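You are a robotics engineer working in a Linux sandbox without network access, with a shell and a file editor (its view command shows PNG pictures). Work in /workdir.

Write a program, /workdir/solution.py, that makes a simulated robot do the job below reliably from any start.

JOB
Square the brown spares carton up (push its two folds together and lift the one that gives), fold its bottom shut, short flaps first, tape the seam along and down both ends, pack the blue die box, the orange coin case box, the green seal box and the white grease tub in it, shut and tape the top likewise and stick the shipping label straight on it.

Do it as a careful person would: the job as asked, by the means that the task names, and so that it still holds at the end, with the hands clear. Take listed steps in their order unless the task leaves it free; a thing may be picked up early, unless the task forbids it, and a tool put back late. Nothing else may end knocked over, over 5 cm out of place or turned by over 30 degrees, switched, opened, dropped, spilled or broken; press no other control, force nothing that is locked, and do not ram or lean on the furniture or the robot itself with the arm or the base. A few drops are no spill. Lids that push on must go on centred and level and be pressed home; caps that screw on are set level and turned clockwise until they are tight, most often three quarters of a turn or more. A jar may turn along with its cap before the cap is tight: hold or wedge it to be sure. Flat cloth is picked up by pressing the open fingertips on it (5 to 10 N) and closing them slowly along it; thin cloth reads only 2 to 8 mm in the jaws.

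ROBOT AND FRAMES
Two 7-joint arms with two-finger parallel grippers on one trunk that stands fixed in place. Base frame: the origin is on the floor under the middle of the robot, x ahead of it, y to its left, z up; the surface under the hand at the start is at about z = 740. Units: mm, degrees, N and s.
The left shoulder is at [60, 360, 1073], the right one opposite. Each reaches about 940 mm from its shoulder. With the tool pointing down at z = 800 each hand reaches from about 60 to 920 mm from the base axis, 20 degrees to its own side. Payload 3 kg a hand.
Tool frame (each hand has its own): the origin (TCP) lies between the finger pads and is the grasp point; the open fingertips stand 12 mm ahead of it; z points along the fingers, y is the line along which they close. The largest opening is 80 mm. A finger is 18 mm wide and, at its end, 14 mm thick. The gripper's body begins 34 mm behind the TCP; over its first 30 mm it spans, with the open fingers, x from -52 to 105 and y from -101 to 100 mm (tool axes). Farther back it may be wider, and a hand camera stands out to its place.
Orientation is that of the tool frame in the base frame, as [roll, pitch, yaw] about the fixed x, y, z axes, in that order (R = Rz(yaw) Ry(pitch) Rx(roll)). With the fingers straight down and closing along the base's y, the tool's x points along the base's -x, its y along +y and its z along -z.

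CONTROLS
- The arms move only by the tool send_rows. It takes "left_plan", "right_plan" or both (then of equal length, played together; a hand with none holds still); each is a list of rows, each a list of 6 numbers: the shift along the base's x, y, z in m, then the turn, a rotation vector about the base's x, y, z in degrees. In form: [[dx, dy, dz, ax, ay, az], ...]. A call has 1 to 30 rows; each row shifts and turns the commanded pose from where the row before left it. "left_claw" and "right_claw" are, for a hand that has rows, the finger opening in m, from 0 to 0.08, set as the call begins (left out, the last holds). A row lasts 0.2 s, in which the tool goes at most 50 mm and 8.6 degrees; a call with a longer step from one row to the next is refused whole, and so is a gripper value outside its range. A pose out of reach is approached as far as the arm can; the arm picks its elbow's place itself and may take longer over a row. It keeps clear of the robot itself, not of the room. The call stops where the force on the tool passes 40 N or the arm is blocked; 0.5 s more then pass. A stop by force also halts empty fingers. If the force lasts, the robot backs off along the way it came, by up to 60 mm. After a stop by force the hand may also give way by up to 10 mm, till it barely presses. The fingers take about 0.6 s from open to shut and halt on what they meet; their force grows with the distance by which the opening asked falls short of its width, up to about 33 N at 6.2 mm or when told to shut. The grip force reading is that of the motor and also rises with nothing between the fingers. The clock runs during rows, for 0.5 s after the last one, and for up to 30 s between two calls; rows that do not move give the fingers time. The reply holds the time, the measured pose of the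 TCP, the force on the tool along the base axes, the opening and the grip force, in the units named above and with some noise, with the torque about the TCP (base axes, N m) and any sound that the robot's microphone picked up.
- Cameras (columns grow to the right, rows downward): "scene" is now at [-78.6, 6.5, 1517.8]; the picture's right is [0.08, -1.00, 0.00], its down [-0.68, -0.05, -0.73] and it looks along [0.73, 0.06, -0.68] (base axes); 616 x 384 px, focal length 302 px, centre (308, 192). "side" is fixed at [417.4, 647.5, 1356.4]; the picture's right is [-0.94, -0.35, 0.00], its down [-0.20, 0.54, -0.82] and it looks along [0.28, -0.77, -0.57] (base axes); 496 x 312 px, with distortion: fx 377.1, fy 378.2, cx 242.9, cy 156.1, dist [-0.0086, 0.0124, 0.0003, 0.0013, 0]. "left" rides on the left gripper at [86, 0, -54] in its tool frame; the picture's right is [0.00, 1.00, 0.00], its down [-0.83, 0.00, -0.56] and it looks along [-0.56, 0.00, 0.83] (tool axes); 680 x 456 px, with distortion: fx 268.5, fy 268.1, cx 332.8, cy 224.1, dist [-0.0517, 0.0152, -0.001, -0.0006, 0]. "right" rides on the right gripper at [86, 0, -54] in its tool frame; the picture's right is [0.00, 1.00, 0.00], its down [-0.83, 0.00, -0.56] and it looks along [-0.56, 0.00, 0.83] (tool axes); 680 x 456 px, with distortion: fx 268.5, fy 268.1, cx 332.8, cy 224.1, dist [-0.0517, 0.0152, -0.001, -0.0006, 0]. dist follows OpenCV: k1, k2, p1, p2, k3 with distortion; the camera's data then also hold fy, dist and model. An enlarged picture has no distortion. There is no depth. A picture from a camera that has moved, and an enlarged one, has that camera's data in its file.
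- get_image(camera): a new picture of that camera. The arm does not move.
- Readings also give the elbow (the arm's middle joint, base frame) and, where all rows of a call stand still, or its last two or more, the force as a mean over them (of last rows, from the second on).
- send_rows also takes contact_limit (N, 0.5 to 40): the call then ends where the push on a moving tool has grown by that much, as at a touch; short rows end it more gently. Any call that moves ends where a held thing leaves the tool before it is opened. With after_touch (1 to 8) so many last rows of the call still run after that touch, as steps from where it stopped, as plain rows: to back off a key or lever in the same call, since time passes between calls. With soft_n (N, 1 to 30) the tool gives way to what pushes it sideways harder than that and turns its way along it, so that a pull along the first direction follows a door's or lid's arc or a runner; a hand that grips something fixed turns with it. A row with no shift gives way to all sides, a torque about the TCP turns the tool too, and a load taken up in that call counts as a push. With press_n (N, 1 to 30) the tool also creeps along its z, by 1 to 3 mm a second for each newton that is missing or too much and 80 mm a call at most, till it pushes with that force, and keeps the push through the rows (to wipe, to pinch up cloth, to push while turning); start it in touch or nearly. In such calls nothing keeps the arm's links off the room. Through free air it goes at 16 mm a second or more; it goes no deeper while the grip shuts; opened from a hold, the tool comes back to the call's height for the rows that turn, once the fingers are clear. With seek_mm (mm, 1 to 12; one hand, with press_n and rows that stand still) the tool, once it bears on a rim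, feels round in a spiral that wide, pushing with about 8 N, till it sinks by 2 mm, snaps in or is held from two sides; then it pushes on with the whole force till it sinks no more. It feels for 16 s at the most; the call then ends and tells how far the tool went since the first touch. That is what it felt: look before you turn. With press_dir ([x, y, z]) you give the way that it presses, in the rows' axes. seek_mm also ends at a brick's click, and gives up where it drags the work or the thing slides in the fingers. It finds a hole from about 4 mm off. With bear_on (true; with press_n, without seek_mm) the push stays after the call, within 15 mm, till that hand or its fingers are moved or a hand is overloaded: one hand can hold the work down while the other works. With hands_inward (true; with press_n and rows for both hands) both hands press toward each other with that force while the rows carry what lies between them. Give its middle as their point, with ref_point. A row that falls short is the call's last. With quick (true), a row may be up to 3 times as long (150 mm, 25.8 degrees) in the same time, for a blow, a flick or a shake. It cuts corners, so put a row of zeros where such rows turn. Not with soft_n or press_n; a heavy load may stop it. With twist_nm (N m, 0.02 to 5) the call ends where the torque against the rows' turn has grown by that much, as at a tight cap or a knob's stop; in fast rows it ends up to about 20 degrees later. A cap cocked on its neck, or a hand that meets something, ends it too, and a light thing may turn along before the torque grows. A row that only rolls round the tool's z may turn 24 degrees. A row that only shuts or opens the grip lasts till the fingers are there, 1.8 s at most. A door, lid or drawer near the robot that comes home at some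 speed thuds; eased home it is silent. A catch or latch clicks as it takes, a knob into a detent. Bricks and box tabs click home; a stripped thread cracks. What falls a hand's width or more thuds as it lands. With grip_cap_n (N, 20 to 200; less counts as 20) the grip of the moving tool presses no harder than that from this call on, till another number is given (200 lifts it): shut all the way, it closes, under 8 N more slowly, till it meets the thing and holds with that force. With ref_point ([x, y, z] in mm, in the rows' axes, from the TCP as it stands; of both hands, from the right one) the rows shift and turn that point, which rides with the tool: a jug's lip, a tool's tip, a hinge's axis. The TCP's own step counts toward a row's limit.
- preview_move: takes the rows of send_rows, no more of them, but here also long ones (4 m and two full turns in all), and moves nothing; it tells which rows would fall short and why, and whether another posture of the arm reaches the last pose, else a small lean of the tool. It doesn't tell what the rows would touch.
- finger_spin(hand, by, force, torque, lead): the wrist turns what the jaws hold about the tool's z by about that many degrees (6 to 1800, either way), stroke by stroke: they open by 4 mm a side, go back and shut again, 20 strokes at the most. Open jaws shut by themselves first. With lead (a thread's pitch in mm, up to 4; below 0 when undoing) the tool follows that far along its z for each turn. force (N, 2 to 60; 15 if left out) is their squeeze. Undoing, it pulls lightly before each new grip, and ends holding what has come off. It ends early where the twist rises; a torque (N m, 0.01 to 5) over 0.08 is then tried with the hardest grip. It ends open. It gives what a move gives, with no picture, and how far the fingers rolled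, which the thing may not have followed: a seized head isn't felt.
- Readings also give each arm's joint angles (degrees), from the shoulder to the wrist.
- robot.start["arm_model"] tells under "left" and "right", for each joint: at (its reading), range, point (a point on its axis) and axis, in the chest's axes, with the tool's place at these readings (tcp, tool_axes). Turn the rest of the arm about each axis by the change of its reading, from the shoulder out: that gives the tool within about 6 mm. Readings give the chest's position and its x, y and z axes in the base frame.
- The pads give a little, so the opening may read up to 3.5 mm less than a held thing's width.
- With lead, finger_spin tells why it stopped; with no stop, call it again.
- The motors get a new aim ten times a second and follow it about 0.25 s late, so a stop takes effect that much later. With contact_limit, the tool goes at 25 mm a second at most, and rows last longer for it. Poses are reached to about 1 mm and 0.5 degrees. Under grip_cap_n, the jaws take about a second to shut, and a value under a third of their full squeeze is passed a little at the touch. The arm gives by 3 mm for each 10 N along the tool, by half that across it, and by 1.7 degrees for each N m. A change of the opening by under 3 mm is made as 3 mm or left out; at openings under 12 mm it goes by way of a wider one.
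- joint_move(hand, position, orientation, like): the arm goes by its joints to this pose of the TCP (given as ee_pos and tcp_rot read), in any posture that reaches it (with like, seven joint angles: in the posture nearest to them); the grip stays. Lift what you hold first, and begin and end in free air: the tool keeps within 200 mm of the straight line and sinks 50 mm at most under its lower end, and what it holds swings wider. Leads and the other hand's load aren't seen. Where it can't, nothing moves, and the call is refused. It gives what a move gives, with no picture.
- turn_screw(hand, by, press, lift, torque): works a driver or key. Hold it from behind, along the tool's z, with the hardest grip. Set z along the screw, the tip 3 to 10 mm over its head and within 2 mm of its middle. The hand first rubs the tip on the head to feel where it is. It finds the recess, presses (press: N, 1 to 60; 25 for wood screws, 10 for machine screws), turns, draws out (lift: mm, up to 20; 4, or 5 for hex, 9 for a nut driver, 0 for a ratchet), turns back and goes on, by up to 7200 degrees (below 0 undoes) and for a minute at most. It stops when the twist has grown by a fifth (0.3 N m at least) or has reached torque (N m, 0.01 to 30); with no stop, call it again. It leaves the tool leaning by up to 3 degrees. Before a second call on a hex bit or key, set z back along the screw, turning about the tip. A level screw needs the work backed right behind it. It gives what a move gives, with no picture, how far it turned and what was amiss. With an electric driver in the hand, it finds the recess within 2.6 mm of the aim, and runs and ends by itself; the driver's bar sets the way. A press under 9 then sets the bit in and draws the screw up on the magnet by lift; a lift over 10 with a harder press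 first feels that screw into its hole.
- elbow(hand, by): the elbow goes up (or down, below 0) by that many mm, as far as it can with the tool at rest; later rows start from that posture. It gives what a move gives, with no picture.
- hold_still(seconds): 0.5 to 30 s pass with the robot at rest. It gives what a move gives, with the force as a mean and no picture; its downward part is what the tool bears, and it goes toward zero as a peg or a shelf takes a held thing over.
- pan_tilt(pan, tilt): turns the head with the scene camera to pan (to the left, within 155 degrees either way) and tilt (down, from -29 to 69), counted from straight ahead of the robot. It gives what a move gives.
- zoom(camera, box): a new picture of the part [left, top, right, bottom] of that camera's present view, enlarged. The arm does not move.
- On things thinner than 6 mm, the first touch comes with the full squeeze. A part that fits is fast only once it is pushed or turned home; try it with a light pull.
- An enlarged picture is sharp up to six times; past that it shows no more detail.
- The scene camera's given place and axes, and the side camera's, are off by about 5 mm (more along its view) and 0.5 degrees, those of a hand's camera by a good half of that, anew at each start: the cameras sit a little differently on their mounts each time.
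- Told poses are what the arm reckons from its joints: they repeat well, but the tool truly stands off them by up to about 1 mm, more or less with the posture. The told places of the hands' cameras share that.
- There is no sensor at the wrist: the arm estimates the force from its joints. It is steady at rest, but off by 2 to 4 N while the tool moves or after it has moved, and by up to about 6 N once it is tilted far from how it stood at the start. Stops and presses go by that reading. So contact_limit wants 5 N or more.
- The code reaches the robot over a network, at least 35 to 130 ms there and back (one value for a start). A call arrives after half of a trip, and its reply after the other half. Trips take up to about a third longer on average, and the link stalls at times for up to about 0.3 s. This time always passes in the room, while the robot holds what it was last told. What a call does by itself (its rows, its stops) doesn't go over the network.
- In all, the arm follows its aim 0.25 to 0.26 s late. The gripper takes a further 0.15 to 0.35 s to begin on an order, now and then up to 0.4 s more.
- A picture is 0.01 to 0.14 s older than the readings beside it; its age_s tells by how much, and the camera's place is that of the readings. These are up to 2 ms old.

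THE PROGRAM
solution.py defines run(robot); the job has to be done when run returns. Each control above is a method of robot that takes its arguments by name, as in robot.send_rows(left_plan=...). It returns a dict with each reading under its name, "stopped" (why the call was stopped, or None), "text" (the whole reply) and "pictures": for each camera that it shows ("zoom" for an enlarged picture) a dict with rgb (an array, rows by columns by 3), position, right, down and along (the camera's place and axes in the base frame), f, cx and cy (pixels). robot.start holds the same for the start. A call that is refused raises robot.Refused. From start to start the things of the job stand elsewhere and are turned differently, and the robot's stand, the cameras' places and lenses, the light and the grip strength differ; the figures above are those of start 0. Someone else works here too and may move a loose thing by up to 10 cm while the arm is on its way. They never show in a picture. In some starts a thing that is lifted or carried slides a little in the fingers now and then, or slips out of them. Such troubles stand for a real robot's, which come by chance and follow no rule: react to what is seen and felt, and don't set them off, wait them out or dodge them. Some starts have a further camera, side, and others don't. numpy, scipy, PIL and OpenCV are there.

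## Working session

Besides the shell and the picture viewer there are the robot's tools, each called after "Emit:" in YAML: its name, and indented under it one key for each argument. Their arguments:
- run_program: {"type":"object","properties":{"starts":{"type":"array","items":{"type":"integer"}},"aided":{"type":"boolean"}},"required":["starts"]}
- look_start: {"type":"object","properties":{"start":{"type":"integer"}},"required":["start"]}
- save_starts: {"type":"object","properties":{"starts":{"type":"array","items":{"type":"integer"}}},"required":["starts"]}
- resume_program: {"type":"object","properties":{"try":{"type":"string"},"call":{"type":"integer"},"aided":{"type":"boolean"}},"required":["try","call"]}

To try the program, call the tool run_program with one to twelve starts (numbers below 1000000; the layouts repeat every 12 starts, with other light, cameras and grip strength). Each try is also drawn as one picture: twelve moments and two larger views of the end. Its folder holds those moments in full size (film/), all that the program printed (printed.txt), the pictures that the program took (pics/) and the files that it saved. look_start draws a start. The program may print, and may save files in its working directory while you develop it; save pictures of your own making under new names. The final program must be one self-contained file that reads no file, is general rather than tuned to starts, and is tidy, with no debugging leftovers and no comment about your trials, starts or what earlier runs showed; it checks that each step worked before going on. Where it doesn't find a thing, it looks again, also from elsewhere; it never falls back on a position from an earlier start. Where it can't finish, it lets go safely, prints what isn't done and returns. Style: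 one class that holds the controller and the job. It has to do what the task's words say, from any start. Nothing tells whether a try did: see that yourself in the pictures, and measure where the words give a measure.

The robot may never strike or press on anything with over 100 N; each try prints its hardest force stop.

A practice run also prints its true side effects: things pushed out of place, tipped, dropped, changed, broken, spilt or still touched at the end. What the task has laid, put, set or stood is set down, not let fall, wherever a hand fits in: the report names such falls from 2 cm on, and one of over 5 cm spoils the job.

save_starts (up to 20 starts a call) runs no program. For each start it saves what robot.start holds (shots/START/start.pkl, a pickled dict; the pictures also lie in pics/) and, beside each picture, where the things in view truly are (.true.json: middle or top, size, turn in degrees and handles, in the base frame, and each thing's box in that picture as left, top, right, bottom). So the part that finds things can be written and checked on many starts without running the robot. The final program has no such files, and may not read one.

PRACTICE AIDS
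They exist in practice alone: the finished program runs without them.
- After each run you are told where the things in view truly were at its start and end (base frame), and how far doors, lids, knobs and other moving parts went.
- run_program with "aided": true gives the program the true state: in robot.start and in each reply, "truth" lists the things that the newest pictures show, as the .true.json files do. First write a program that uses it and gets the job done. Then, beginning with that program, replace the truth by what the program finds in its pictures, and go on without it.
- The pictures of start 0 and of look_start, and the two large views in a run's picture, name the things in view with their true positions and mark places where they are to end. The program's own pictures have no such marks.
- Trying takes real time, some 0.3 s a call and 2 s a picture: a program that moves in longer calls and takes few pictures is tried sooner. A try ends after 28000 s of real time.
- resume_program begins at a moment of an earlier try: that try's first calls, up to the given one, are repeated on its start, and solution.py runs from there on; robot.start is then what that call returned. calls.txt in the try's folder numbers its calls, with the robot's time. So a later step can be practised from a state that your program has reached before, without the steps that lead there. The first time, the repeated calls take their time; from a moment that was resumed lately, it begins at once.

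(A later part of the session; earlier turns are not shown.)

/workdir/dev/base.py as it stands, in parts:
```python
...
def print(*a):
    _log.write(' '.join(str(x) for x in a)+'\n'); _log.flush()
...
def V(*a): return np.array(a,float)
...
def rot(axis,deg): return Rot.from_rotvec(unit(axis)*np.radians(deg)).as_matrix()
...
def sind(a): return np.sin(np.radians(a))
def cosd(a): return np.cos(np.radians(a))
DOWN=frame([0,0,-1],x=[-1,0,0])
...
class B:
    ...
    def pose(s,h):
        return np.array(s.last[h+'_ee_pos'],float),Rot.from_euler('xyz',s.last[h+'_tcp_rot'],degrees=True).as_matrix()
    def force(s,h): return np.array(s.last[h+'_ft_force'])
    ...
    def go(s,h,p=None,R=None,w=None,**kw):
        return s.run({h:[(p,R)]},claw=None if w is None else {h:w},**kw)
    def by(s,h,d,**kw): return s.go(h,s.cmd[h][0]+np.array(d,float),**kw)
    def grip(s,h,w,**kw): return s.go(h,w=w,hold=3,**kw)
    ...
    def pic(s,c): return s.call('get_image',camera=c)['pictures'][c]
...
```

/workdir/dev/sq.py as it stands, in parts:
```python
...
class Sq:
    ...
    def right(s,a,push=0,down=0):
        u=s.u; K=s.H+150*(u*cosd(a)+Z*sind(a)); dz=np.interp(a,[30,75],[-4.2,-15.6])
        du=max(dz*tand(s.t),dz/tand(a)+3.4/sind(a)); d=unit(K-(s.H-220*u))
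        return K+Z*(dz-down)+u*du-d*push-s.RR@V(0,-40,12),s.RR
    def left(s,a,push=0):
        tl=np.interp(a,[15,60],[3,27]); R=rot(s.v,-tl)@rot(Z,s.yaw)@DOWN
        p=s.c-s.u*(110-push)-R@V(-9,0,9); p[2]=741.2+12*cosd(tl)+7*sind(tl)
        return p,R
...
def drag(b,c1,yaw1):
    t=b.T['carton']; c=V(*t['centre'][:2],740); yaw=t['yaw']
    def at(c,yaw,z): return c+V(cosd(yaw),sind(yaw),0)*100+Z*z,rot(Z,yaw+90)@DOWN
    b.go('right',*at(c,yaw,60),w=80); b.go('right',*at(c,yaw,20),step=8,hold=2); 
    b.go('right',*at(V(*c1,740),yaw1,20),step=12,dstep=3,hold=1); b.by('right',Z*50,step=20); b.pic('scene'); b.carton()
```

View /tmp/m.png

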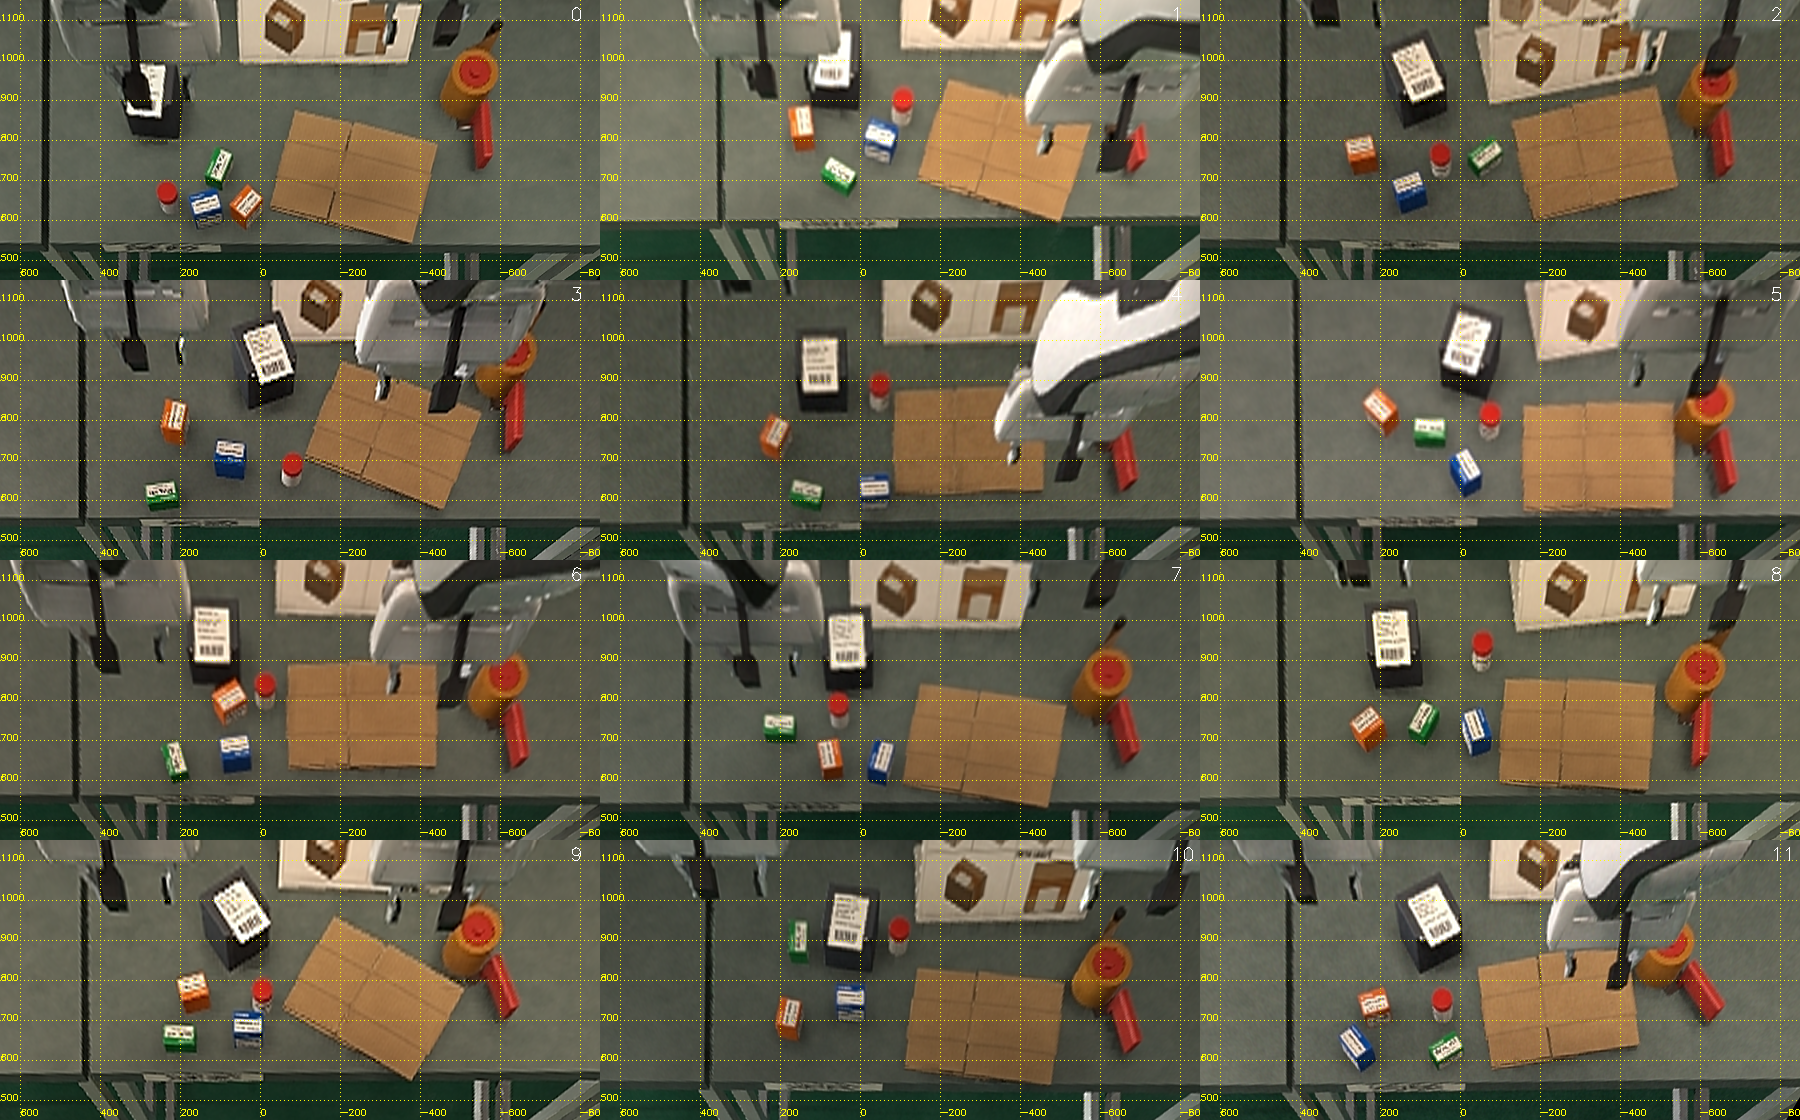

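```bash
cd /workdir/dev; cat >> sq.py <<'E'
def park(b,name,to):
    t=b.T[name]; p=V(*t['centre'][:2],757); yaw=(t['yaw']+90)%180-90 if 'tub' not in name else 0; R=rot(Z,yaw)@DOWN
    b.go('left',p+Z*90,R,w=76); b.go('left',p,step=15); b.grip('left',0,grip_cap_n=20); b.by('left',Z*70,step=25)
    b.go('left',V(*to,827),DOWN); b.go('left',V(*to,757.3),step=15); b.grip('left',76); b.by('left',Z*70,step=35)
def trial(b,tl,zl,tr,zr,F=6,h=14):
    q=Sq(b); u,v=q.u,q.v
    RL=rot(v,-tl)@rot(Z,q.yaw)@DOWN; pl=q.c-u*110-RL@V(-9,0,12); pl[2]=740+zl+12*cosd(tl)+8*abs(sind(tl))
    RR=rot(v,tr)@rot(Z,q.yaw+90)@DOWN; pr=q.c+u*260+Z*zr-RR@V(0,-40,12)
    b.quiet=True
    b.run({'left':[(pl-u*8+20*Z,RL)],'right':[(pr+u*8+20*Z,RR)]},claw={'left':0,'right':80})
    b.run({'left':[(pl-u*8,RL),(pl+u*F,RL)],'right':[(pr+u*8,RR),(pr-u*F,RR)]},step=5,hold=2); f0=b.force('right')@u; z0=b.pose('left')[0][2]-pl[2],b.pose('right')[0][2]-pr[2]
    b.run({'left':[(None,None)],'right':[(pr-u*F+Z*h,RR)]},step=3,hold=2); b.pic('scene')
    print(f'tl {tl} zl {zl} tr {tr} zr {zr} F {F} dz {np.array(z0)} f {f0:.1f} {b.force("right")@u:.1f} -> lw',b.T['carton left wall']['now'],'tilt',b.T['carton']['tilt'],b.T['carton']['centre'])
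    b.run({'left':[(None,None),(pl-u*8,RL),(pl-u*8+Z*20,RL)],'right':[(pr-u*F,RR),(pr+u*8,RR),(pr+u*8+Z*20,RR)]},step=6); b.pic('scene')
E
cat > e1.py <<'E'
def run(robot):
    b=B(robot); b.quiet=True
    for n,to in (('blue die box',(620,420)),('orange coin case box',(720,420)),('green seal box',(820,420))): park(b,n,to)
    b.go('left',[550,250,950]); drag(b,(680,-130),-90); print('setup',b.n)
    q=Sq(b); b.run({'left':[(q.left(2,-8)[0]+Z*50,q.left(2)[1])],'right':[(q.right(2,-8)[0]+Z*50,q.RR)]},claw={'left':0,'right':80})
    for tl in (0,5,10):
        for tr,zr in ((14,5),(14,7),(14,8.5),(14,10),(0,2),(-6,2)):
            trial(b,tl,0.5,tr,zr)
E
./mk sq.py e1.py
```

```text
(no output)
```

Emit:
run_program:
  starts: [0]
  aided: true

```text
start 0: the program ran to its end; ended at 199 s after 139 calls; force stops 1, the hardest at 40 N; side effects: sp carton back is still touched; picture: runs/016_start0/film.png
truly, at the start (base frame, mm): brown spares carton middle [731.0, -161.0, 742.0], turned -105.0 degrees; blue die box middle [618.0, 131.0, 760.0], turned -73.0 degrees; brown spares carton inside top [688.0, -149.0, 818.0], turned -105.0 degrees; orange coin case box middle [624.0, 32.0, 757.0], turned -41.0 degrees; green seal box middle [724.0, 100.0, 752.0], turned -23.0 degrees; white grease tub middle [645.0, 223.0, 759.0], turned 169.0 degrees; shipping label middle [839.0, 260.0, 815.0], turned -95.0 degrees; brown spares carton back bottom flap middle [607.0, -283.0, 751.0], turned to 0.0 degrees (shut 90.0, open 0.0); brown spares carton back wall middle [693.0, -306.0, 751.0], turned to 178.0 degrees (shut 90.0, open 0.0); brown spares carton right bottom flap middle [602.0, -318.0, 744.0], turned to -0.0 degrees (shut 90.0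, open 0.0); brown spares carton front bottom flap middle [645.0, -138.0, 742.0], turned to 0.0 degrees (shut 90.0, open 0.0); brown spares carton left bottom flap middle [658.0, -105.0, 748.0], turned to 0.0 degrees (shut 90.0, open 0.0); brown spares carton left wall middle [740.0, -127.0, 748.0], turned to 2.0 degrees (shut 90.0, open 0.0); brown spares carton back top flap middle [779.0, -328.0, 751.0], turned to 0.0 degrees (shut 90.0, open 0.0); brown spares carton front top flap middle [817.0, -183.0, 742.0], turned to 0.0 degrees (shut 90.0, open 0.0); brown spares carton left top flap middle [822.0, -148.0, 748.0], turned to 0.0 degrees (shut 90.0, open 0.0)
truly, at the end (base frame, mm): brown spares carton middle [701.0, -212.0, 746.0], turned -95.0 degrees; blue die box middle [619.0, 419.0, 760.0], turned 0.0 degrees; brown spares carton inside top [656.0, -211.0, 822.0], turned -95.0 degrees; orange coin case box middle [719.0, 419.0, 757.0], turned 0.0 degrees; green seal box middle [819.0, 419.0, 752.0], turned -1.0 degrees; white grease tub middle [645.0, 223.0, 759.0], turned 169.0 degrees; shipping label middle [904.0, 316.0, 815.0], turned -169.0 degrees; brown spares carton back wall middle [687.0, -362.0, 749.0], turned to 178.0 degrees (shut 90.0, open 0.0); brown spares carton right bottom flap middle [599.0, -388.0, 742.0], turned to 0.1 degrees (shut 90.0, open 0.0); brown spares carton left wall middle [704.0, -177.0, 753.0], turned to 2.0 degrees (shut 90.0, open 0.0); brown spares carton back top flap middle [776.0, -370.0, 749.0], turned to 0.0 degrees (shut 90.0, open 0.0); brown spares carton back bottom flap middle [599.0, -353.0, 749.0], turned to 0.0 degrees (shut 90.0, open 0.0); brown spares carton left bottom flap middle [620.0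, -169.0, 753.0], turned to 0.0 degrees (shut 90.0, open 0.0); brown spares carton left top flap middle [789.0, -185.0, 753.0], turned to 0.0 degrees (shut 90.0, open 0.0); brown spares carton front bottom flap middle [613.0, -204.0, 746.0], turned to 0.1 degrees (shut 90.0, open 0.0); brown spares carton front top flap middle [790.0, -220.0, 746.0], turned to 0.1 degrees (shut 90.0, open 0.0)
truly, parts that move: brown spares carton back bottom flap turns from 90 (shut) to 0 (open) degrees: 0 at the start, 0 to 0 on the way, 0 at the end; brown spares carton back wall turns from 90 (shut) to 0 (open) degrees: 178 at the start, 172.5 to 178 on the way, 178 at the end; brown spares carton right bottom flap turns from 90 (shut) to 0 (open) degrees: -0 at the start, -0 to 0.1 on the way, 0.1 at the end; brown spares carton front bottom flap turns from 90 (shut) to 0 (open) degrees: 0 at the start, 0 to 0.1 on the way, 0.1 at the end; brown spares carton left bottom flap turns from 90 (shut) to 0 (open) degrees: 0 at the start, 0 to 0 on the way, 0 at the end; brown spares carton left wall turns from 90 (shut) to 0 (open) degrees: 2 at the start, 2 to 7.5 on the way, 2 at the end; brown spares carton back top flap turns from 90 (shut) to 0 (open) degrees: 0 at the start, 0 to 0 on the way, 0 at the end; brown spares carton front top flap turns from 90 (shut) to 0 (open) degrees: 0 at the start, 0 to 0.1 on the way, 0.1 at the end
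```

```bash
cd /workdir/dev; ./pr
```

```text
   !! ['stopped in row 5 (left hand): the force on the tool passed its limit at 40 N (the readings are from after the stop); the commanded pose is now the measured one']
   carton [682.0, -130.0, 742.0] yaw -90.0 tilt 0 30 | bbf=0 fbf=0 lbf=0 rbf=-0 btf=0 ftf=0 ltf=0 bw=178 lw=2
setup 30
tl 0 zl 0.5 tr 14 zr 5 F 6 dz [0.  0.3] f 9.7 9.9 -> lw 2.0 tilt 2 [683.0, -130.0, 746.0]
tl 0 zl 0.5 tr 14 zr 7 F 6 dz [ 0.3 -0.1] f 10.5 10.0 -> lw 2.0 tilt 2 [683.0, -130.0, 746.0]
tl 0 zl 0.5 tr 14 zr 8.5 F 6 dz [ 0.1 -0.2] f 9.8 9.3 -> lw 2.0 tilt 2 [683.0, -130.0, 746.0]
tl 0 zl 0.5 tr 14 zr 10 F 6 dz [ 0.4 -0.2] f 9.6 6.3 -> lw 6.5 tilt 1 [684.0, -131.0, 743.0]
tl 0 zl 0.5 tr 0 zr 2 F 6 dz [0.5 8. ] f 14.0 -0.8 -> lw 2.0 tilt 0 [684.0, -136.0, 742.0]
tl 0 zl 0.5 tr -6 zr 2 F 6 dz [ 1.7 15.5] f 20.1 7.7 -> lw 2.0 tilt 2 [690.0, -150.0, 745.0]
tl 5 zl 0.5 tr 14 zr 5 F 6 dz [ 0.1 -0.3] f 8.8 7.9 -> lw 2.0 tilt 2 [692.0, -158.0, 746.0]
tl 5 zl 0.5 tr 14 zr 7 F 6 dz [-0.5 -0.8] f 9.8 9.2 -> lw 2.0 tilt 2 [691.0, -159.0, 746.0]
tl 5 zl 0.5 tr 14 zr 8.5 F 6 dz [ 0.2 -0.1] f 9.2 9.1 -> lw 2.5 tilt 2 [691.0, -159.0, 745.0]
tl 5 zl 0.5 tr 14 zr 10 F 6 dz [ 0.2 -0.8] f 9.6 8.8 -> lw 7.5 tilt 0 [691.0, -159.0, 742.0]
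tl 5 zl 0.5 tr 0 zr 2 F 6 dz [0.1 7.7] f 14.0 -1.0 -> lw 2.0 tilt 0 [690.0, -165.0, 742.0]
tl 5 zl 0.5 tr -6 zr 2 F 6 dz [ 1.1 15.6] f 17.3 8.4 -> lw 2.0 tilt 2 [695.0, -178.0, 745.0]
tl 10 zl 0.5 tr 14 zr 5 F 6 dz [-0.2 -1. ] f 10.4 10.5 -> lw 2.0 tilt 2 [696.0, -186.0, 746.0]
tl 10 zl 0.5 tr 14 zr 7 F 6 dz [ 0.3 -1.2] f 7.9 6.5 -> lw 2.0 tilt 2 [696.0, -186.0, 746.0]
tl 10 zl 0.5 tr 14 zr 8.5 F 6 dz [ 0.1 -1.5] f 8.5 8.8 -> lw 2.1 tilt 2 [696.0, -185.0, 746.0]
tl 10 zl 0.5 tr 14 zr 10 F 6 dz [ 0.3 -1.6] f 9.8 9.5 -> lw 2.1 tilt 2 [696.0, -185.0, 746.0]
tl 10 zl 0.5 tr 0 zr 2 F 6 dz [0.9 7.8] f 15.8 -1.4 -> lw 2.0 tilt 0 [696.0, -191.0, 742.0]
tl 10 zl 0.5 tr -6 zr 2 F 6 dz [ 0.6 15.3] f 17.2 9.8 -> lw 2.0 tilt 2 [701.0, -204.0, 746.0]
```

```bash
cd /workdir/dev; cat >> sq.py <<'E'
def trial2(b,tl,tr,F=6,h=14,wl=0,wr=50):
    q=Sq(b); u,v=q.u,q.v
    RL=rot(v,-tl)@rot(Z,q.yaw)@DOWN; pl=q.c-u*110-RL@V(-9,0,12); pl[2]=740.8+12*cosd(tl)+8*abs(sind(tl))
    RR=rot(v,-tr)@rot(Z,q.yaw+180)@DOWN; pr=q.c+u*260+Z*12-RR@V(-9,0,2); pr[2]=741+12*cosd(tr)+8*abs(sind(tr))
    b.quiet=True
    b.run({'left':[(pl-u*8+20*Z,RL)],'right':[(pr+u*8+20*Z,RR)]},claw={'left':wl,'right':wr})
    b.run({'left':[(pl-u*8,RL),(pl+u*F,RL)],'right':[(pr+u*8,RR),(pr-u*F,RR)]},step=5,hold=2); f0=b.force('right')@u; z0=b.pose('left')[0][2]-pl[2],b.pose('right')[0][2]-pr[2]
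    b.run({'left':[(None,None)],'right':[(pr-u*F+Z*h,RR)]},step=3,hold=2); b.pic('scene')
    print(f'tl {tl} tr {tr} F {F} dz {np.array(z0)} f {f0:.1f} {b.force("right")@u:.1f} -> lw',b.T['carton left wall']['now'],'tilt',b.T['carton']['tilt'],b.T['carton']['centre'])
    b.run({'left':[(None,None),(pl-u*8,RL),(pl-u*8+Z*20,RL)],'right':[(pr-u*F,RR),(pr+u*8,RR),(pr+u*8+Z*20,RR)]},step=6); b.pic('scene')
E
cat > e1.py <<'E'
def run(robot):
    b=B(robot); b.quiet=True; b.pic('scene')
    q=Sq(b); b.run({'left':[(q.left(2,-8)[0]+Z*50,q.left(2)[1])],'right':[(q.c+q.u*280+Z*70,rot(Z,q.yaw+180)@DOWN)]},claw={'left':0,'right':50})
    for F in (6,12):
      for tl in (0,4,8,12):
        for tr in (0,6,12,20):
            trial2(b,tl,tr,F)
E
./mk sq.py e1.py
```

```text
(no output)
```

Emit:
resume_program:
  try: "016_start0"
  call: 30
  aided: true

```text
start 0: the program ran to its end; ended at 321 s after 194 calls; force stops 4, the hardest at 40 N; side effects: none; picture: runs/017_start0/film.png
truly, at the start (base frame, mm): brown spares carton middle [731.0, -161.0, 742.0], turned -105.0 degrees; blue die box middle [618.0, 131.0, 760.0], turned -73.0 degrees; brown spares carton inside top [688.0, -149.0, 818.0], turned -105.0 degrees; orange coin case box middle [624.0, 32.0, 757.0], turned -41.0 degrees; green seal box middle [724.0, 100.0, 752.0], turned -23.0 degrees; white grease tub middle [645.0, 223.0, 759.0], turned 169.0 degrees; shipping label middle [839.0, 260.0, 815.0], turned -95.0 degrees; brown spares carton back bottom flap middle [607.0, -283.0, 751.0], turned to 0.0 degrees (shut 90.0, open 0.0); brown spares carton back wall middle [693.0, -306.0, 751.0], turned to 178.0 degrees (shut 90.0, open 0.0); brown spares carton right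 bottom flap middle [602.0, -318.0, 744.0], turned to -0.0 degrees (shut 90.0, open 0.0); brown spares carton front bottom flap middle [645.0, -138.0, 742.0], turned to 0.0 degrees (shut 90.0, open 0.0); brown spares carton left bottom flap middle [658.0, -105.0, 748.0], turned to 0.0 degrees (shut 90.0, open 0.0); brown spares carton left wall middle [740.0, -127.0, 748.0], turned to 2.0 degrees (shut 90.0, open 0.0); brown spares carton back top flap middle [779.0, -328.0, 751.0], turned to 0.0 degrees (shut 90.0, open 0.0); brown spares carton front top flap middle [817.0, -183.0, 742.0], turned to 0.0 degrees (shut 90.0, open 0.0); brown spares carton left top flap middle [822.0, -148.0, 748.0], turned to 0.0 degrees (shut 90.0, open 0.0)
truly, at the end (base frame, mm): brown spares carton middle [685.0, -155.0, 742.0], turned -91.0 degrees; blue die box middle [619.0, 419.0, 760.0], turned 0.0 degrees; brown spares carton inside top [640.0, -154.0, 818.0], turned -91.0 degrees; orange coin case box middle [719.0, 419.0, 757.0], turned 0.0 degrees; green seal box middle [819.0, 419.0, 752.0], turned -1.0 degrees; white grease tub middle [645.0, 223.0, 759.0], turned 169.0 degrees; shipping label middle [904.0, 316.0, 815.0], turned -169.0 degrees; brown spares carton right wall middle [681.0, -340.0, 744.0], turned to 2.0 degrees (shut 90.0, open 0.0); brown spares carton left wall middle [685.0, -120.0, 748.0], turned to 2.0 degrees (shut 90.0, open 0.0); brown spares carton right top flap middle [766.0, -342.0, 744.0], turned to 0.0 degrees (shut 90.0, open 0.0); brown spares carton back wall middle [682.0, -305.0, 751.0], turned to 178.0 degrees (shut 90.0, open 0.0); brown spares carton right bottom flap middle [596.0, -339.0, 744.0], turned to 0.1 degrees (shut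 90.0, open 0.0); brown spares carton left bottom flap middle [600.0, -119.0, 748.0], turned to 0.0 degrees (shut 90.0, open 0.0); brown spares carton left top flap middle [770.0, -122.0, 748.0], turned to 0.0 degrees (shut 90.0, open 0.0); brown spares carton back top flap middle [771.0, -307.0, 751.0], turned to 0.0 degrees (shut 90.0, open 0.0); brown spares carton back bottom flap middle [593.0, -303.0, 751.0], turned to 0.0 degrees (shut 90.0, open 0.0)
truly, parts that move: brown spares carton back bottom flap turns from 90 (shut) to 0 (open) degrees: 0 at the start, 0 to 0 on the way, 0 at the end; brown spares carton back wall turns from 90 (shut) to 0 (open) degrees: 178 at the start, 172.6 to 178 on the way, 178 at the end; brown spares carton right bottom flap turns from 90 (shut) to 0 (open) degrees: -0 at the start, -0 to 0.1 on the way, 0.1 at the end; brown spares carton front bottom flap turns from 90 (shut) to 0 (open) degrees: 0 at the start, 0 to 0.1 on the way, 0 at the end; brown spares carton left bottom flap turns from 90 (shut) to 0 (open) degrees: 0 at the start, 0 to 0 on the way, 0 at the end; brown spares carton left wall turns from 90 (shut) to 0 (open) degrees: 2 at the start, 2 to 7.4 on the way, 2 at the end; brown spares carton back top flap turns from 90 (shut) to 0 (open) degrees: 0 at the start, 0 to 0 on the way, 0 at the end; brown spares carton front top flap turns from 90 (shut) to 0 (open) degrees: 0 at the start, 0 to 0.1 on the way, 0.1 at the end
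```

```bash
cd /workdir/dev; ./pr
```

```text
tl 0 tr 0 F 6 dz [0.3 0.1] f 11.1 11.7 -> lw 2.0 tilt 2 [684.0, -131.0, 746.0]
tl 0 tr 6 F 6 dz [ 0.1 -0.1] f 11.7 10.9 -> lw 2.0 tilt 2 [684.0, -132.0, 746.0]
tl 0 tr 12 F 6 dz [ 0.1 -0.3] f 12.3 11.3 -> lw 2.0 tilt 2 [684.0, -133.0, 746.0]
tl 0 tr 20 F 6 dz [ 0.4 -0. ] f 10.6 9.0 -> lw 2.0 tilt 2 [684.0, -134.0, 746.0]
tl 4 tr 0 F 6 dz [-0.4 -0.3] f 12.3 9.7 -> lw 2.0 tilt 2 [682.0, -134.0, 746.0]
tl 4 tr 6 F 6 dz [-0.1 -0.2] f 12.0 9.1 -> lw 2.0 tilt 2 [683.0, -135.0, 746.0]
tl 4 tr 12 F 6 dz [ 1.2 -0.2] f 12.8 9.9 -> lw 2.0 tilt 2 [682.0, -134.0, 745.0]
tl 4 tr 20 F 6 dz [ 1.4 -0.1] f 13.9 12.4 -> lw 2.0 tilt 2 [683.0, -134.0, 745.0]
tl 8 tr 0 F 6 dz [ 0.5 -0.1] f 11.2 9.7 -> lw 2.0 tilt 2 [682.0, -134.0, 745.0]
tl 8 tr 6 F 6 dz [ 1.  -0.3] f 9.8 9.9 -> lw 2.0 tilt 2 [682.0, -135.0, 745.0]
tl 8 tr 12 F 6 dz [ 0.8 -0.3] f 13.3 10.9 -> lw 2.0 tilt 2 [682.0, -134.0, 745.0]
   !! ['stopped in row 4 (right hand): the force on the tool passed its limit at 40 N (the readings are from after the stop); the commanded pose is now the measured one']
tl 8 tr 20 F 6 dz [0.1 0.2] f 9.8 7.9 -> lw 2.0 tilt 2 [682.0, -135.0, 746.0]
tl 12 tr 0 F 6 dz [-0.7  0.1] f 12.2 11.1 -> lw 2.0 tilt 2 [681.0, -136.0, 746.0]
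tl 12 tr 6 F 6 dz [-1.  -0.1] f 10.9 9.7 -> lw 2.0 tilt 2 [681.0, -136.0, 746.0]
tl 12 tr 12 F 6 dz [-0.6 -0.2] f 11.5 9.9 -> lw 2.0 tilt 2 [680.0, -137.0, 746.0]
tl 12 tr 20 F 6 dz [-0.8 -0.1] f 11.5 8.6 -> lw 2.0 tilt 2 [681.0, -137.0, 746.0]
tl 0 tr 0 F 12 dz [ 0.  -0.2] f 23.4 21.2 -> lw 7.4 tilt 0 [682.0, -137.0, 742.0]
tl 0 tr 6 F 12 dz [-0.5 -0.2] f 22.5 20.7 -> lw 7.4 tilt 0 [682.0, -138.0, 742.0]
tl 0 tr 12 F 12 dz [ 0.  -0.2] f 23.2 20.2 -> lw 7.2 tilt 0 [682.0, -138.0, 742.0]
tl 0 tr 20 F 12 dz [ 0.2 -0.2] f 21.8 20.9 -> lw 6.9 tilt 0 [682.0, -139.0, 742.0]
tl 4 tr 0 F 12 dz [-0.6 -0.3] f 23.3 22.4 -> lw 2.0 tilt 2 [682.0, -138.0, 746.0]
   !! ['stopped in row 5 (right hand): the force on the tool passed its limit at 40 N (the readings are from after the stop); the commanded pose is now the measured one']
tl 4 tr 6 F 12 dz [-0.1 -0.3] f 19.1 19.0 -> lw 7.1 tilt 0 [686.0, -140.0, 742.0]
tl 4 tr 12 F 12 dz [ 0.4 -0.1] f 22.6 20.7 -> lw 7.4 tilt 0 [686.0, -140.0, 742.0]
tl 4 tr 20 F 12 dz [-0.4 -0.1] f 22.7 20.1 -> lw 6.9 tilt 0 [687.0, -142.0, 742.0]
tl 8 tr 0 F 12 dz [ 0.1 -0.2] f 21.2 19.0 -> lw 2.0 tilt 2 [687.0, -142.0, 746.0]
tl 8 tr 6 F 12 dz [ 0.8 -0.1] f 21.4 21.2 -> lw 2.1 tilt 2 [687.0, -143.0, 746.0]
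tl 8 tr 12 F 12 dz [ 0.2 -0. ] f 23.9 21.5 -> lw 2.1 tilt 2 [687.0, -143.0, 746.0]
tl 8 tr 20 F 12 dz [ 0.2 -0.1] f 24.3 19.9 -> lw 2.0 tilt 2 [686.0, -143.0, 745.0]
tl 12 tr 0 F 12 dz [-0.7 -0.1] f 23.0 21.6 -> lw 2.1 tilt 2 [686.0, -143.0, 746.0]
   !! ['stopped in row 6 (right hand): the force on the tool passed its limit at 40 N (the readings are from after the stop); the commanded pose is now the measured one']
tl 12 tr 6 F 12 dz [ 0.6 -0.5] f -3.0 -1.8 -> lw 2.0 tilt 0 [684.0, -136.0, 742.0]
tl 12 tr 12 F 12 dz [-0.7 -0. ] f 21.4 20.8 -> lw 2.1 tilt 2 [688.0, -155.0, 746.0]
tl 12 tr 20 F 12 dz [-0.4 -0. ] f 21.3 19.8 -> lw 2.1 tilt 2 [687.0, -156.0, 746.0]
```

```bash
cd /workdir/dev; sed -i 's/\[(pr+u\*8,RR),(pr-u\*F,RR)\]},step=5,hold=2)/[(pr+u*8,RR),(pr-u*F,RR)]},step=2.5,hold=2)/' sq.py; cat > e1.py <<'E'
def run(robot):
    b=B(robot); b.quiet=True; b.pic('scene')
    q=Sq(b); b.run({'left':[(q.left(2,-8)[0]+Z*50,q.left(2)[1])],'right':[(q.c+q.u*280+Z*70,rot(Z,q.yaw+180)@DOWN)]},claw={'left':0,'right':50})
    for F in (6,9,12):
      for tl in (-15,-8,-3,0):
        for tr in (0,10):
            trial2(b,tl,tr,F)
E
./mk sq.py e1.py
```

```text
(no output)
```

Emit:
resume_program:
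  try: "016_start0"
  call: 30
  aided: true

```text
start 0: the program ran to its end; ended at 291 s after 146 calls; force stops 2, the hardest at 40 N; side effects: none; picture: runs/018_start0/film.png
truly, at the start (base frame, mm): brown spares carton middle [731.0, -161.0, 742.0], turned -105.0 degrees; blue die box middle [618.0, 131.0, 760.0], turned -73.0 degrees; brown spares carton inside top [688.0, -149.0, 818.0], turned -105.0 degrees; orange coin case box middle [624.0, 32.0, 757.0], turned -41.0 degrees; green seal box middle [724.0, 100.0, 752.0], turned -23.0 degrees; white grease tub middle [645.0, 223.0, 759.0], turned 169.0 degrees; shipping label middle [839.0, 260.0, 815.0], turned -95.0 degrees; brown spares carton back bottom flap middle [607.0, -283.0, 751.0], turned to 0.0 degrees (shut 90.0, open 0.0); brown spares carton back wall middle [693.0, -306.0, 751.0], turned to 178.0 degrees (shut 90.0, open 0.0); brown spares carton right bottom flap middle [602.0, -318.0, 744.0], turned to -0.0 degrees (shut 90.0, open 0.0); brown spares carton front bottom flap middle [645.0, -138.0, 742.0], turned to 0.0 degrees (shut 90.0, open 0.0); brown spares carton left bottom flap middle [658.0, -105.0, 748.0], turned to 0.0 degrees (shut 90.0, open 0.0); brown spares carton left wall middle [740.0, -127.0, 748.0], turned to 2.0 degrees (shut 90.0, open 0.0); brown spares carton back top flap middle [779.0, -328.0, 751.0], turned to 0.0 degrees (shut 90.0, open 0.0); brown spares carton front top flap middle [817.0, -183.0, 742.0], turned to 0.0 degrees (shut 90.0, open 0.0); brown spares carton left top flap middle [822.0, -148.0, 748.0], turned to 0.0 degrees (shut 90.0, open 0.0)
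truly, at the end (base frame, mm): brown spares carton middle [681.0, -152.0, 742.0], turned -90.0 degrees; blue die box middle [619.0, 419.0, 760.0], turned 0.0 degrees; brown spares carton inside top [637.0, -152.0, 818.0], turned -90.0 degrees; orange coin case box middle [719.0, 419.0, 757.0], turned 0.0 degrees; green seal box middle [819.0, 419.0, 752.0], turned -1.0 degrees; white grease tub middle [645.0, 223.0, 759.0], turned 169.0 degrees; shipping label middle [904.0, 316.0, 815.0], turned -169.0 degrees; brown spares carton left wall middle [681.0, -117.0, 748.0], turned to 2.0 degrees (shut 90.0, open 0.0); brown spares carton right wall middle [682.0, -337.0, 744.0], turned to 2.0 degrees (shut 90.0, open 0.0); brown spares carton left top flap middle [766.0, -117.0, 748.0], turned to 0.0 degrees (shut 90.0, open 0.0); brown spares carton right bottom flap middle [597.0, -338.0, 744.0], turned to -0.0 degrees (shut 90.0, open 0.0); brown spares carton left bottom flap middle [596.0, -118.0, 748.0], turned to 0.0 degrees (shut 90.0, open 0.0); brown spares carton back wall middle [682.0, -302.0, 751.0], turned to 178.0 degrees (shut 90.0, open 0.0); brown spares carton right top flap middle [767.0, -337.0, 744.0], turned to -0.0 degrees (shut 90.0, open 0.0); brown spares carton back bottom flap middle [593.0, -303.0, 751.0], turned to 0.0 degrees (shut 90.0, open 0.0); brown spares carton front top flap middle [770.0, -152.0, 742.0], turned to 0.1 degrees (shut 90.0, open 0.0)
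truly, parts that move: brown spares carton back bottom flap turns from 90 (shut) to 0 (open) degrees: 0 at the start, 0 to 0 on the way, 0 at the end; brown spares carton back wall turns from 90 (shut) to 0 (open) degrees: 178 at the start, 173 to 178 on the way, 178 at the end; brown spares carton right bottom flap turns from 90 (shut) to 0 (open) degrees: -0 at the start, -0 to -0 on the way, -0 at the end; brown spares carton front bottom flap turns from 90 (shut) to 0 (open) degrees: 0 at the start, 0 to 0.1 on the way, 0 at the end; brown spares carton left bottom flap turns from 90 (shut) to 0 (open) degrees: 0 at the start, 0 to 0 on the way, 0 at the end; brown spares carton left wall turns from 90 (shut) to 0 (open) degrees: 2 at the start, 2 to 7 on the way, 2 at the end; brown spares carton back top flap turns from 90 (shut) to 0 (open) degrees: 0 at the start, 0 to 0 on the way, 0 at the end; brown spares carton front top flap turns from 90 (shut) to 0 (open) degrees: 0 at the start, 0 to 0.1 on the way, 0.1 at the end
```

```bash
cd /workdir/dev; ./pr
```

```text
tl -15 tr 0 F 6 dz [0.3 0.4] f 13.2 13.0 -> lw 2.0 tilt 2 [684.0, -131.0, 746.0]
tl -15 tr 10 F 6 dz [ 1. -0.] f 13.2 10.6 -> lw 2.0 tilt 2 [683.0, -133.0, 746.0]
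tl -8 tr 0 F 6 dz [ 0.8 -0.1] f 9.3 9.4 -> lw 2.0 tilt 2 [684.0, -135.0, 746.0]
tl -8 tr 10 F 6 dz [ 0.7 -0.2] f 11.3 10.6 -> lw 2.0 tilt 2 [683.0, -135.0, 746.0]
tl -3 tr 0 F 6 dz [ 0.1 -0.1] f 7.1 6.6 -> lw 2.0 tilt 2 [683.0, -136.0, 746.0]
tl -3 tr 10 F 6 dz [ 0.8 -0.1] f 9.0 8.7 -> lw 2.0 tilt 2 [682.0, -137.0, 745.0]
tl 0 tr 0 F 6 dz [0.5 0.1] f 8.7 7.7 -> lw 2.0 tilt 2 [682.0, -138.0, 746.0]
tl 0 tr 10 F 6 dz [ 0.5 -0.2] f 9.6 6.8 -> lw 2.0 tilt 2 [682.0, -139.0, 745.0]
   !! ['stopped in row 5 (right hand): the force on the tool passed its limit at 40 N (the readings are from after the stop); the commanded pose is now the measured one']
tl -15 tr 0 F 9 dz [0.2 0.2] f 18.1 14.7 -> lw 2.0 tilt 2 [683.0, -139.0, 746.0]
tl -15 tr 10 F 9 dz [ 0.3 -0.2] f 14.4 15.3 -> lw 2.1 tilt 2 [682.0, -141.0, 746.0]
tl -8 tr 0 F 9 dz [0.5 0. ] f 15.9 13.3 -> lw 2.0 tilt 2 [683.0, -141.0, 746.0]
tl -8 tr 10 F 9 dz [ 0.5 -0.2] f 13.5 13.5 -> lw 2.0 tilt 2 [683.0, -142.0, 746.0]
   !! ['stopped in row 5 (right hand): the force on the tool passed its limit at 40 N (the readings are from after the stop); the commanded pose is now the measured one']
tl -3 tr 0 F 9 dz [-0.4  0.6] f 17.9 15.9 -> lw 2.0 tilt 2 [685.0, -144.0, 746.0]
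tl -3 tr 10 F 9 dz [-0.6 -0.1] f 16.6 15.6 -> lw 2.0 tilt 2 [684.0, -144.0, 746.0]
tl 0 tr 0 F 9 dz [0.1 0.3] f 15.5 13.8 -> lw 2.0 tilt 2 [683.0, -145.0, 746.0]
tl 0 tr 10 F 9 dz [ 0.6 -0.4] f 14.2 14.0 -> lw 2.0 tilt 2 [683.0, -146.0, 746.0]
tl -15 tr 0 F 12 dz [-0.3  0.3] f 19.8 19.4 -> lw 2.0 tilt 2 [684.0, -148.0, 746.0]
tl -15 tr 10 F 12 dz [ 0.2 -0.3] f 22.0 20.9 -> lw 2.1 tilt 2 [685.0, -150.0, 746.0]
tl -8 tr 0 F 12 dz [0.2 0.1] f 21.1 20.2 -> lw 2.0 tilt 2 [684.0, -151.0, 746.0]
tl -8 tr 10 F 12 dz [-0.2 -0. ] f 21.6 20.3 -> lw 2.0 tilt 2 [684.0, -151.0, 746.0]
tl -3 tr 0 F 12 dz [-0.1 -0.4] f 20.3 19.7 -> lw 2.0 tilt 2 [683.0, -152.0, 746.0]
tl -3 tr 10 F 12 dz [-0.6 -0.3] f 19.3 18.2 -> lw 2.0 tilt 2 [683.0, -152.0, 746.0]
tl 0 tr 0 F 12 dz [-0.4 -0.3] f 19.6 19.6 -> lw 2.0 tilt 2 [683.0, -152.0, 746.0]
tl 0 tr 10 F 12 dz [-0.1 -0.2] f 22.1 19.2 -> lw 7.0 tilt 0 [684.0, -153.0, 742.0]
```

```bash
cd /workdir/dev; sed -i 's/(pr-u\*F,RR)\]},step=5,hold=2)/(pr-u*F,RR)]},step=2,hold=2)/' sq.py; cat > e1.py <<'E'
def run(robot):
    b=B(robot); b.quiet=True; b.pic('scene')
    q=Sq(b); b.run({'left':[(q.left(2,-8)[0]+Z*50,q.left(2)[1])],'right':[(q.right(2,-8)[0]+Z*50,q.RR)]},claw={'left':0,'right':80})
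    for F in (8,12):
      for tl in (0,2.5,5):
        for zr in (7,8,9,10,11,12):
            trial(b,tl,0.6,14,zr,F)
E
./mk sq.py e1.py
```

```text
(no output)
```

Emit:
resume_program:
  try: "016_start0"
  call: 30
  aided: true

```text
start 0: the program ran to its end; ended at 401 s after 218 calls; force stops 0; side effects: none; picture: runs/019_start0/film.png
truly, at the start (base frame, mm): brown spares carton middle [731.0, -161.0, 742.0], turned -105.0 degrees; blue die box middle [618.0, 131.0, 760.0], turned -73.0 degrees; brown spares carton inside top [688.0, -149.0, 818.0], turned -105.0 degrees; orange coin case box middle [624.0, 32.0, 757.0], turned -41.0 degrees; green seal box middle [724.0, 100.0, 752.0], turned -23.0 degrees; white grease tub middle [645.0, 223.0, 759.0], turned 169.0 degrees; shipping label middle [839.0, 260.0, 815.0], turned -95.0 degrees; brown spares carton back bottom flap middle [607.0, -283.0, 751.0], turned to 0.0 degrees (shut 90.0, open 0.0); brown spares carton back wall middle [693.0, -306.0, 751.0], turned to 178.0 degrees (shut 90.0, open 0.0); brown spares carton right bottom flap middle [602.0, -318.0, 744.0], turned to -0.0 degrees (shut 90.0, open 0.0); brown spares carton front bottom flap middle [645.0, -138.0, 742.0], turned to 0.0 degrees (shut 90.0, open 0.0); brown spares carton left bottom flap middle [658.0, -105.0, 748.0], turned to 0.0 degrees (shut 90.0, open 0.0); brown spares carton left wall middle [740.0, -127.0, 748.0], turned to 2.0 degrees (shut 90.0, open 0.0); brown spares carton back top flap middle [779.0, -328.0, 751.0], turned to 0.0 degrees (shut 90.0, open 0.0); brown spares carton front top flap middle [817.0, -183.0, 742.0], turned to 0.0 degrees (shut 90.0, open 0.0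); brown spares carton left top flap middle [822.0, -148.0, 748.0], turned to 0.0 degrees (shut 90.0, open 0.0)
truly, at the end (base frame, mm): brown spares carton middle [671.0, -170.0, 742.0], turned -86.0 degrees; blue die box middle [619.0, 419.0, 760.0], turned 0.0 degrees; brown spares carton inside top [626.0, -174.0, 818.0], turned -86.0 degrees; orange coin case box middle [719.0, 419.0, 757.0], turned 0.0 degrees; green seal box middle [819.0, 419.0, 752.0], turned -1.0 degrees; white grease tub middle [645.0, 223.0, 759.0], turned 169.0 degrees; shipping label middle [904.0, 316.0, 815.0], turned -169.0 degrees; brown spares carton back wall middle [682.0, -320.0, 751.0], turned to 178.0 degrees (shut 90.0, open 0.0); brown spares carton left wall middle [668.0, -135.0, 748.0], turned to 2.0 degrees (shut 90.0, open 0.0); brown spares carton back top flap middle [770.0, -314.0, 751.0], turned to 0.0 degrees (shut 90.0, open 0.0); brown spares carton back bottom flap middle [593.0, -326.0, 751.0], turned to 0.0 degrees (shut 90.0, open 0.0); brown spares carton left top flap middle [753.0, -129.0, 748.0], turned to 0.0 degrees (shut 90.0, open 0.0); brown spares carton left bottom flap middle [584.0, -141.0, 748.0], turned to 0.0 degrees (shut 90.0, open 0.0); brown spares carton front top flap middle [760.0, -164.0, 742.0], turned to 0.0 degrees (shut 90.0, open 0.0); brown spares carton front bottom flap middle [582.0, -177.0, 742.0], turned to 0.1 degrees (shut 90.0, open 0.0); red tape gun middle [876.0, -517.0, 769.0], turned 4.0 degrees
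truly, parts that move: brown spares carton back bottom flap turns from 90 (shut) to 0 (open) degrees: 0 at the start, 0 to 0 on the way, 0 at the end; brown spares carton back wall turns from 90 (shut) to 0 (open) degrees: 178 at the start, 170.6 to 178 on the way, 178 at the end; brown spares carton right bottom flap turns from 90 (shut) to 0 (open) degrees: -0 at the start, -0 to -0 on the way, -0 at the end; brown spares carton front bottom flap turns from 90 (shut) to 0 (open) degrees: 0 at the start, 0 to 0.1 on the way, 0.1 at the end; brown spares carton left bottom flap turns from 90 (shut) to 0 (open) degrees: 0 at the start, 0 to 0 on the way, 0 at the end; brown spares carton left wall turns from 90 (shut) to 0 (open) degrees: 2 at the start, 2 to 9.4 on the way, 2 at the end; brown spares carton back top flap turns from 90 (shut) to 0 (open) degrees: 0 at the start, 0 to 0 on the way, 0 at the end; brown spares carton front top flap turns from 90 (shut) to 0 (open) degrees: 0 at the start, 0 to 0.1 on the way, 0 at the end
```

```bash
cd /workdir/dev; ./pr | cut -c1-90
```

```text
tl 0 zl 0.6 tr 14 zr 7 F 8 dz [0.4 1. ] f 15.1 13.3 -> lw 2.0 tilt 2 [684.0, -132.0, 746.0
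tl 0 zl 0.6 tr 14 zr 8 F 8 dz [0.8 0.6] f 15.1 12.7 -> lw 8.0 tilt 0 [683.0, -133.0, 742.0
tl 0 zl 0.6 tr 14 zr 9 F 8 dz [0.  0.3] f 13.8 12.0 -> lw 7.6 tilt 0 [684.0, -134.0, 742.0
tl 0 zl 0.6 tr 14 zr 10 F 8 dz [0.3 0.7] f 14.5 13.3 -> lw 8.0 tilt 0 [684.0, -135.0, 742.
tl 0 zl 0.6 tr 14 zr 11 F 8 dz [0.5 0.4] f 15.8 12.0 -> lw 8.0 tilt 0 [684.0, -136.0, 742.
tl 0 zl 0.6 tr 14 zr 12 F 8 dz [0.5 0.9] f 14.4 13.5 -> lw 8.1 tilt 0 [684.0, -137.0, 742.
tl 2.5 zl 0.6 tr 14 zr 7 F 8 dz [-0.1 -0. ] f 15.0 13.9 -> lw 2.0 tilt 2 [685.0, -138.0, 7
tl 2.5 zl 0.6 tr 14 zr 8 F 8 dz [0.3 0.6] f 15.5 14.3 -> lw 8.0 tilt 0 [684.0, -139.0, 742
tl 2.5 zl 0.6 tr 14 zr 9 F 8 dz [ 0.3 -0. ] f 16.9 15.3 -> lw 8.1 tilt 0 [683.0, -140.0, 7
tl 2.5 zl 0.6 tr 14 zr 10 F 8 dz [-0.5 -0.1] f 16.0 13.4 -> lw 7.8 tilt 0 [683.0, -141.0, 
tl 2.5 zl 0.6 tr 14 zr 11 F 8 dz [0.2 0.2] f 17.2 15.4 -> lw 8.2 tilt 0 [682.0, -142.0, 74
tl 2.5 zl 0.6 tr 14 zr 12 F 8 dz [-0.  -0.2] f 16.2 14.5 -> lw 7.9 tilt 0 [682.0, -143.0, 
tl 5 zl 0.6 tr 14 zr 7 F 8 dz [ 1.1 -0.8] f 17.0 17.2 -> lw 2.0 tilt 2 [682.0, -144.0, 746
tl 5 zl 0.6 tr 14 zr 8 F 8 dz [ 0. -0.] f 17.1 17.2 -> lw 2.0 tilt 3 [681.0, -145.0, 747.0
tl 5 zl 0.6 tr 14 zr 9 F 8 dz [-0.3 -0. ] f 17.6 16.2 -> lw 8.2 tilt 0 [681.0, -146.0, 742
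tl 5 zl 0.6 tr 14 zr 10 F 8 dz [0.3 0.3] f 17.6 15.3 -> lw 8.1 tilt 0 [680.0, -147.0, 742.
tl 5 zl 0.6 tr 14 zr 11 F 8 dz [ 0.9 -0.6] f 19.2 15.7 -> lw 8.2 tilt 0 [680.0, -149.0, 74
tl 5 zl 0.6 tr 14 zr 12 F 8 dz [ 0.5 -0.5] f 21.7 19.5 -> lw 8.3 tilt 0 [679.0, -151.0, 74
tl 0 zl 0.6 tr 14 zr 7 F 12 dz [-0.6 -0.1] f 25.3 25.9 -> lw 2.0 tilt 3 [680.0, -151.0, 74
tl 0 zl 0.6 tr 14 zr 8 F 12 dz [-0.6  0.1] f 26.5 26.6 -> lw 2.0 tilt 3 [680.0, -152.0, 74
tl 0 zl 0.6 tr 14 zr 9 F 12 dz [-0.6 -0.5] f 26.7 26.6 -> lw 2.0 tilt 3 [680.0, -153.0, 74
tl 0 zl 0.6 tr 14 zr 10 F 12 dz [ 0.1 -0.4] f 25.5 23.3 -> lw 8.4 tilt 0 [680.0, -155.0, 7
tl 0 zl 0.6 tr 14 zr 11 F 12 dz [ 0.  -0.5] f 26.1 24.5 -> lw 8.6 tilt 0 [679.0, -156.0, 7
tl 0 zl 0.6 tr 14 zr 12 F 12 dz [ 0.3 -0.4] f 25.3 23.9 -> lw 9.0 tilt 0 [679.0, -157.0, 7
tl 2.5 zl 0.6 tr 14 zr 7 F 12 dz [-0.3 -1. ] f 27.5 27.7 -> lw 2.0 tilt 3 [679.0, -157.0, 
tl 2.5 zl 0.6 tr 14 zr 8 F 12 dz [ 0.1 -1. ] f 27.5 25.8 -> lw 2.0 tilt 3 [678.0, -158.0, 
tl 2.5 zl 0.6 tr 14 zr 9 F 12 dz [-0.2 -1.2] f 27.5 25.6 -> lw 2.0 tilt 3 [678.0, -159.0, 
tl 2.5 zl 0.6 tr 14 zr 10 F 12 dz [-0.2 -0.8] f 27.2 25.2 -> lw 8.8 tilt 0 [677.0, -160.0,
tl 2.5 zl 0.6 tr 14 zr 11 F 12 dz [-0.1 -0.2] f 27.1 25.3 -> lw 8.6 tilt 0 [676.0, -162.0,
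tl 2.5 zl 0.6 tr 14 zr 12 F 12 dz [ 0.1 -0.5] f 27.2 24.6 -> lw 8.8 tilt 0 [676.0, -164.0,
tl 5 zl 0.6 tr 14 zr 7 F 12 dz [-0.2 -1.1] f 27.1 26.1 -> lw 2.0 tilt 3 [676.0, -165.0, 74
tl 5 zl 0.6 tr 14 zr 8 F 12 dz [ 0.1 -0.7] f 29.1 27.4 -> lw 2.0 tilt 3 [676.0, -166.0, 74
tl 5 zl 0.6 tr 14 zr 9 F 12 dz [ 0.2 -1. ] f 27.1 27.8 -> lw 2.0 tilt 3 [675.0, -168.0, 74
tl 5 zl 0.6 tr 14 zr 10 F 12 dz [ 0.  -0.7] f 28.6 26.5 -> lw 9.4 tilt 0 [674.0, -169.0, 7
tl 5 zl 0.6 tr 14 zr 11 F 12 dz [-0.1 -1.2] f 26.4 23.2 -> lw 8.7 tilt 0 [674.0, -170.0, 7
tl 5 zl 0.6 tr 14 zr 12 F 12 dz [-0.5 -1.6] f 28.2 25.0 -> lw 9.1 tilt 0 [674.0, -172.0, 7
```

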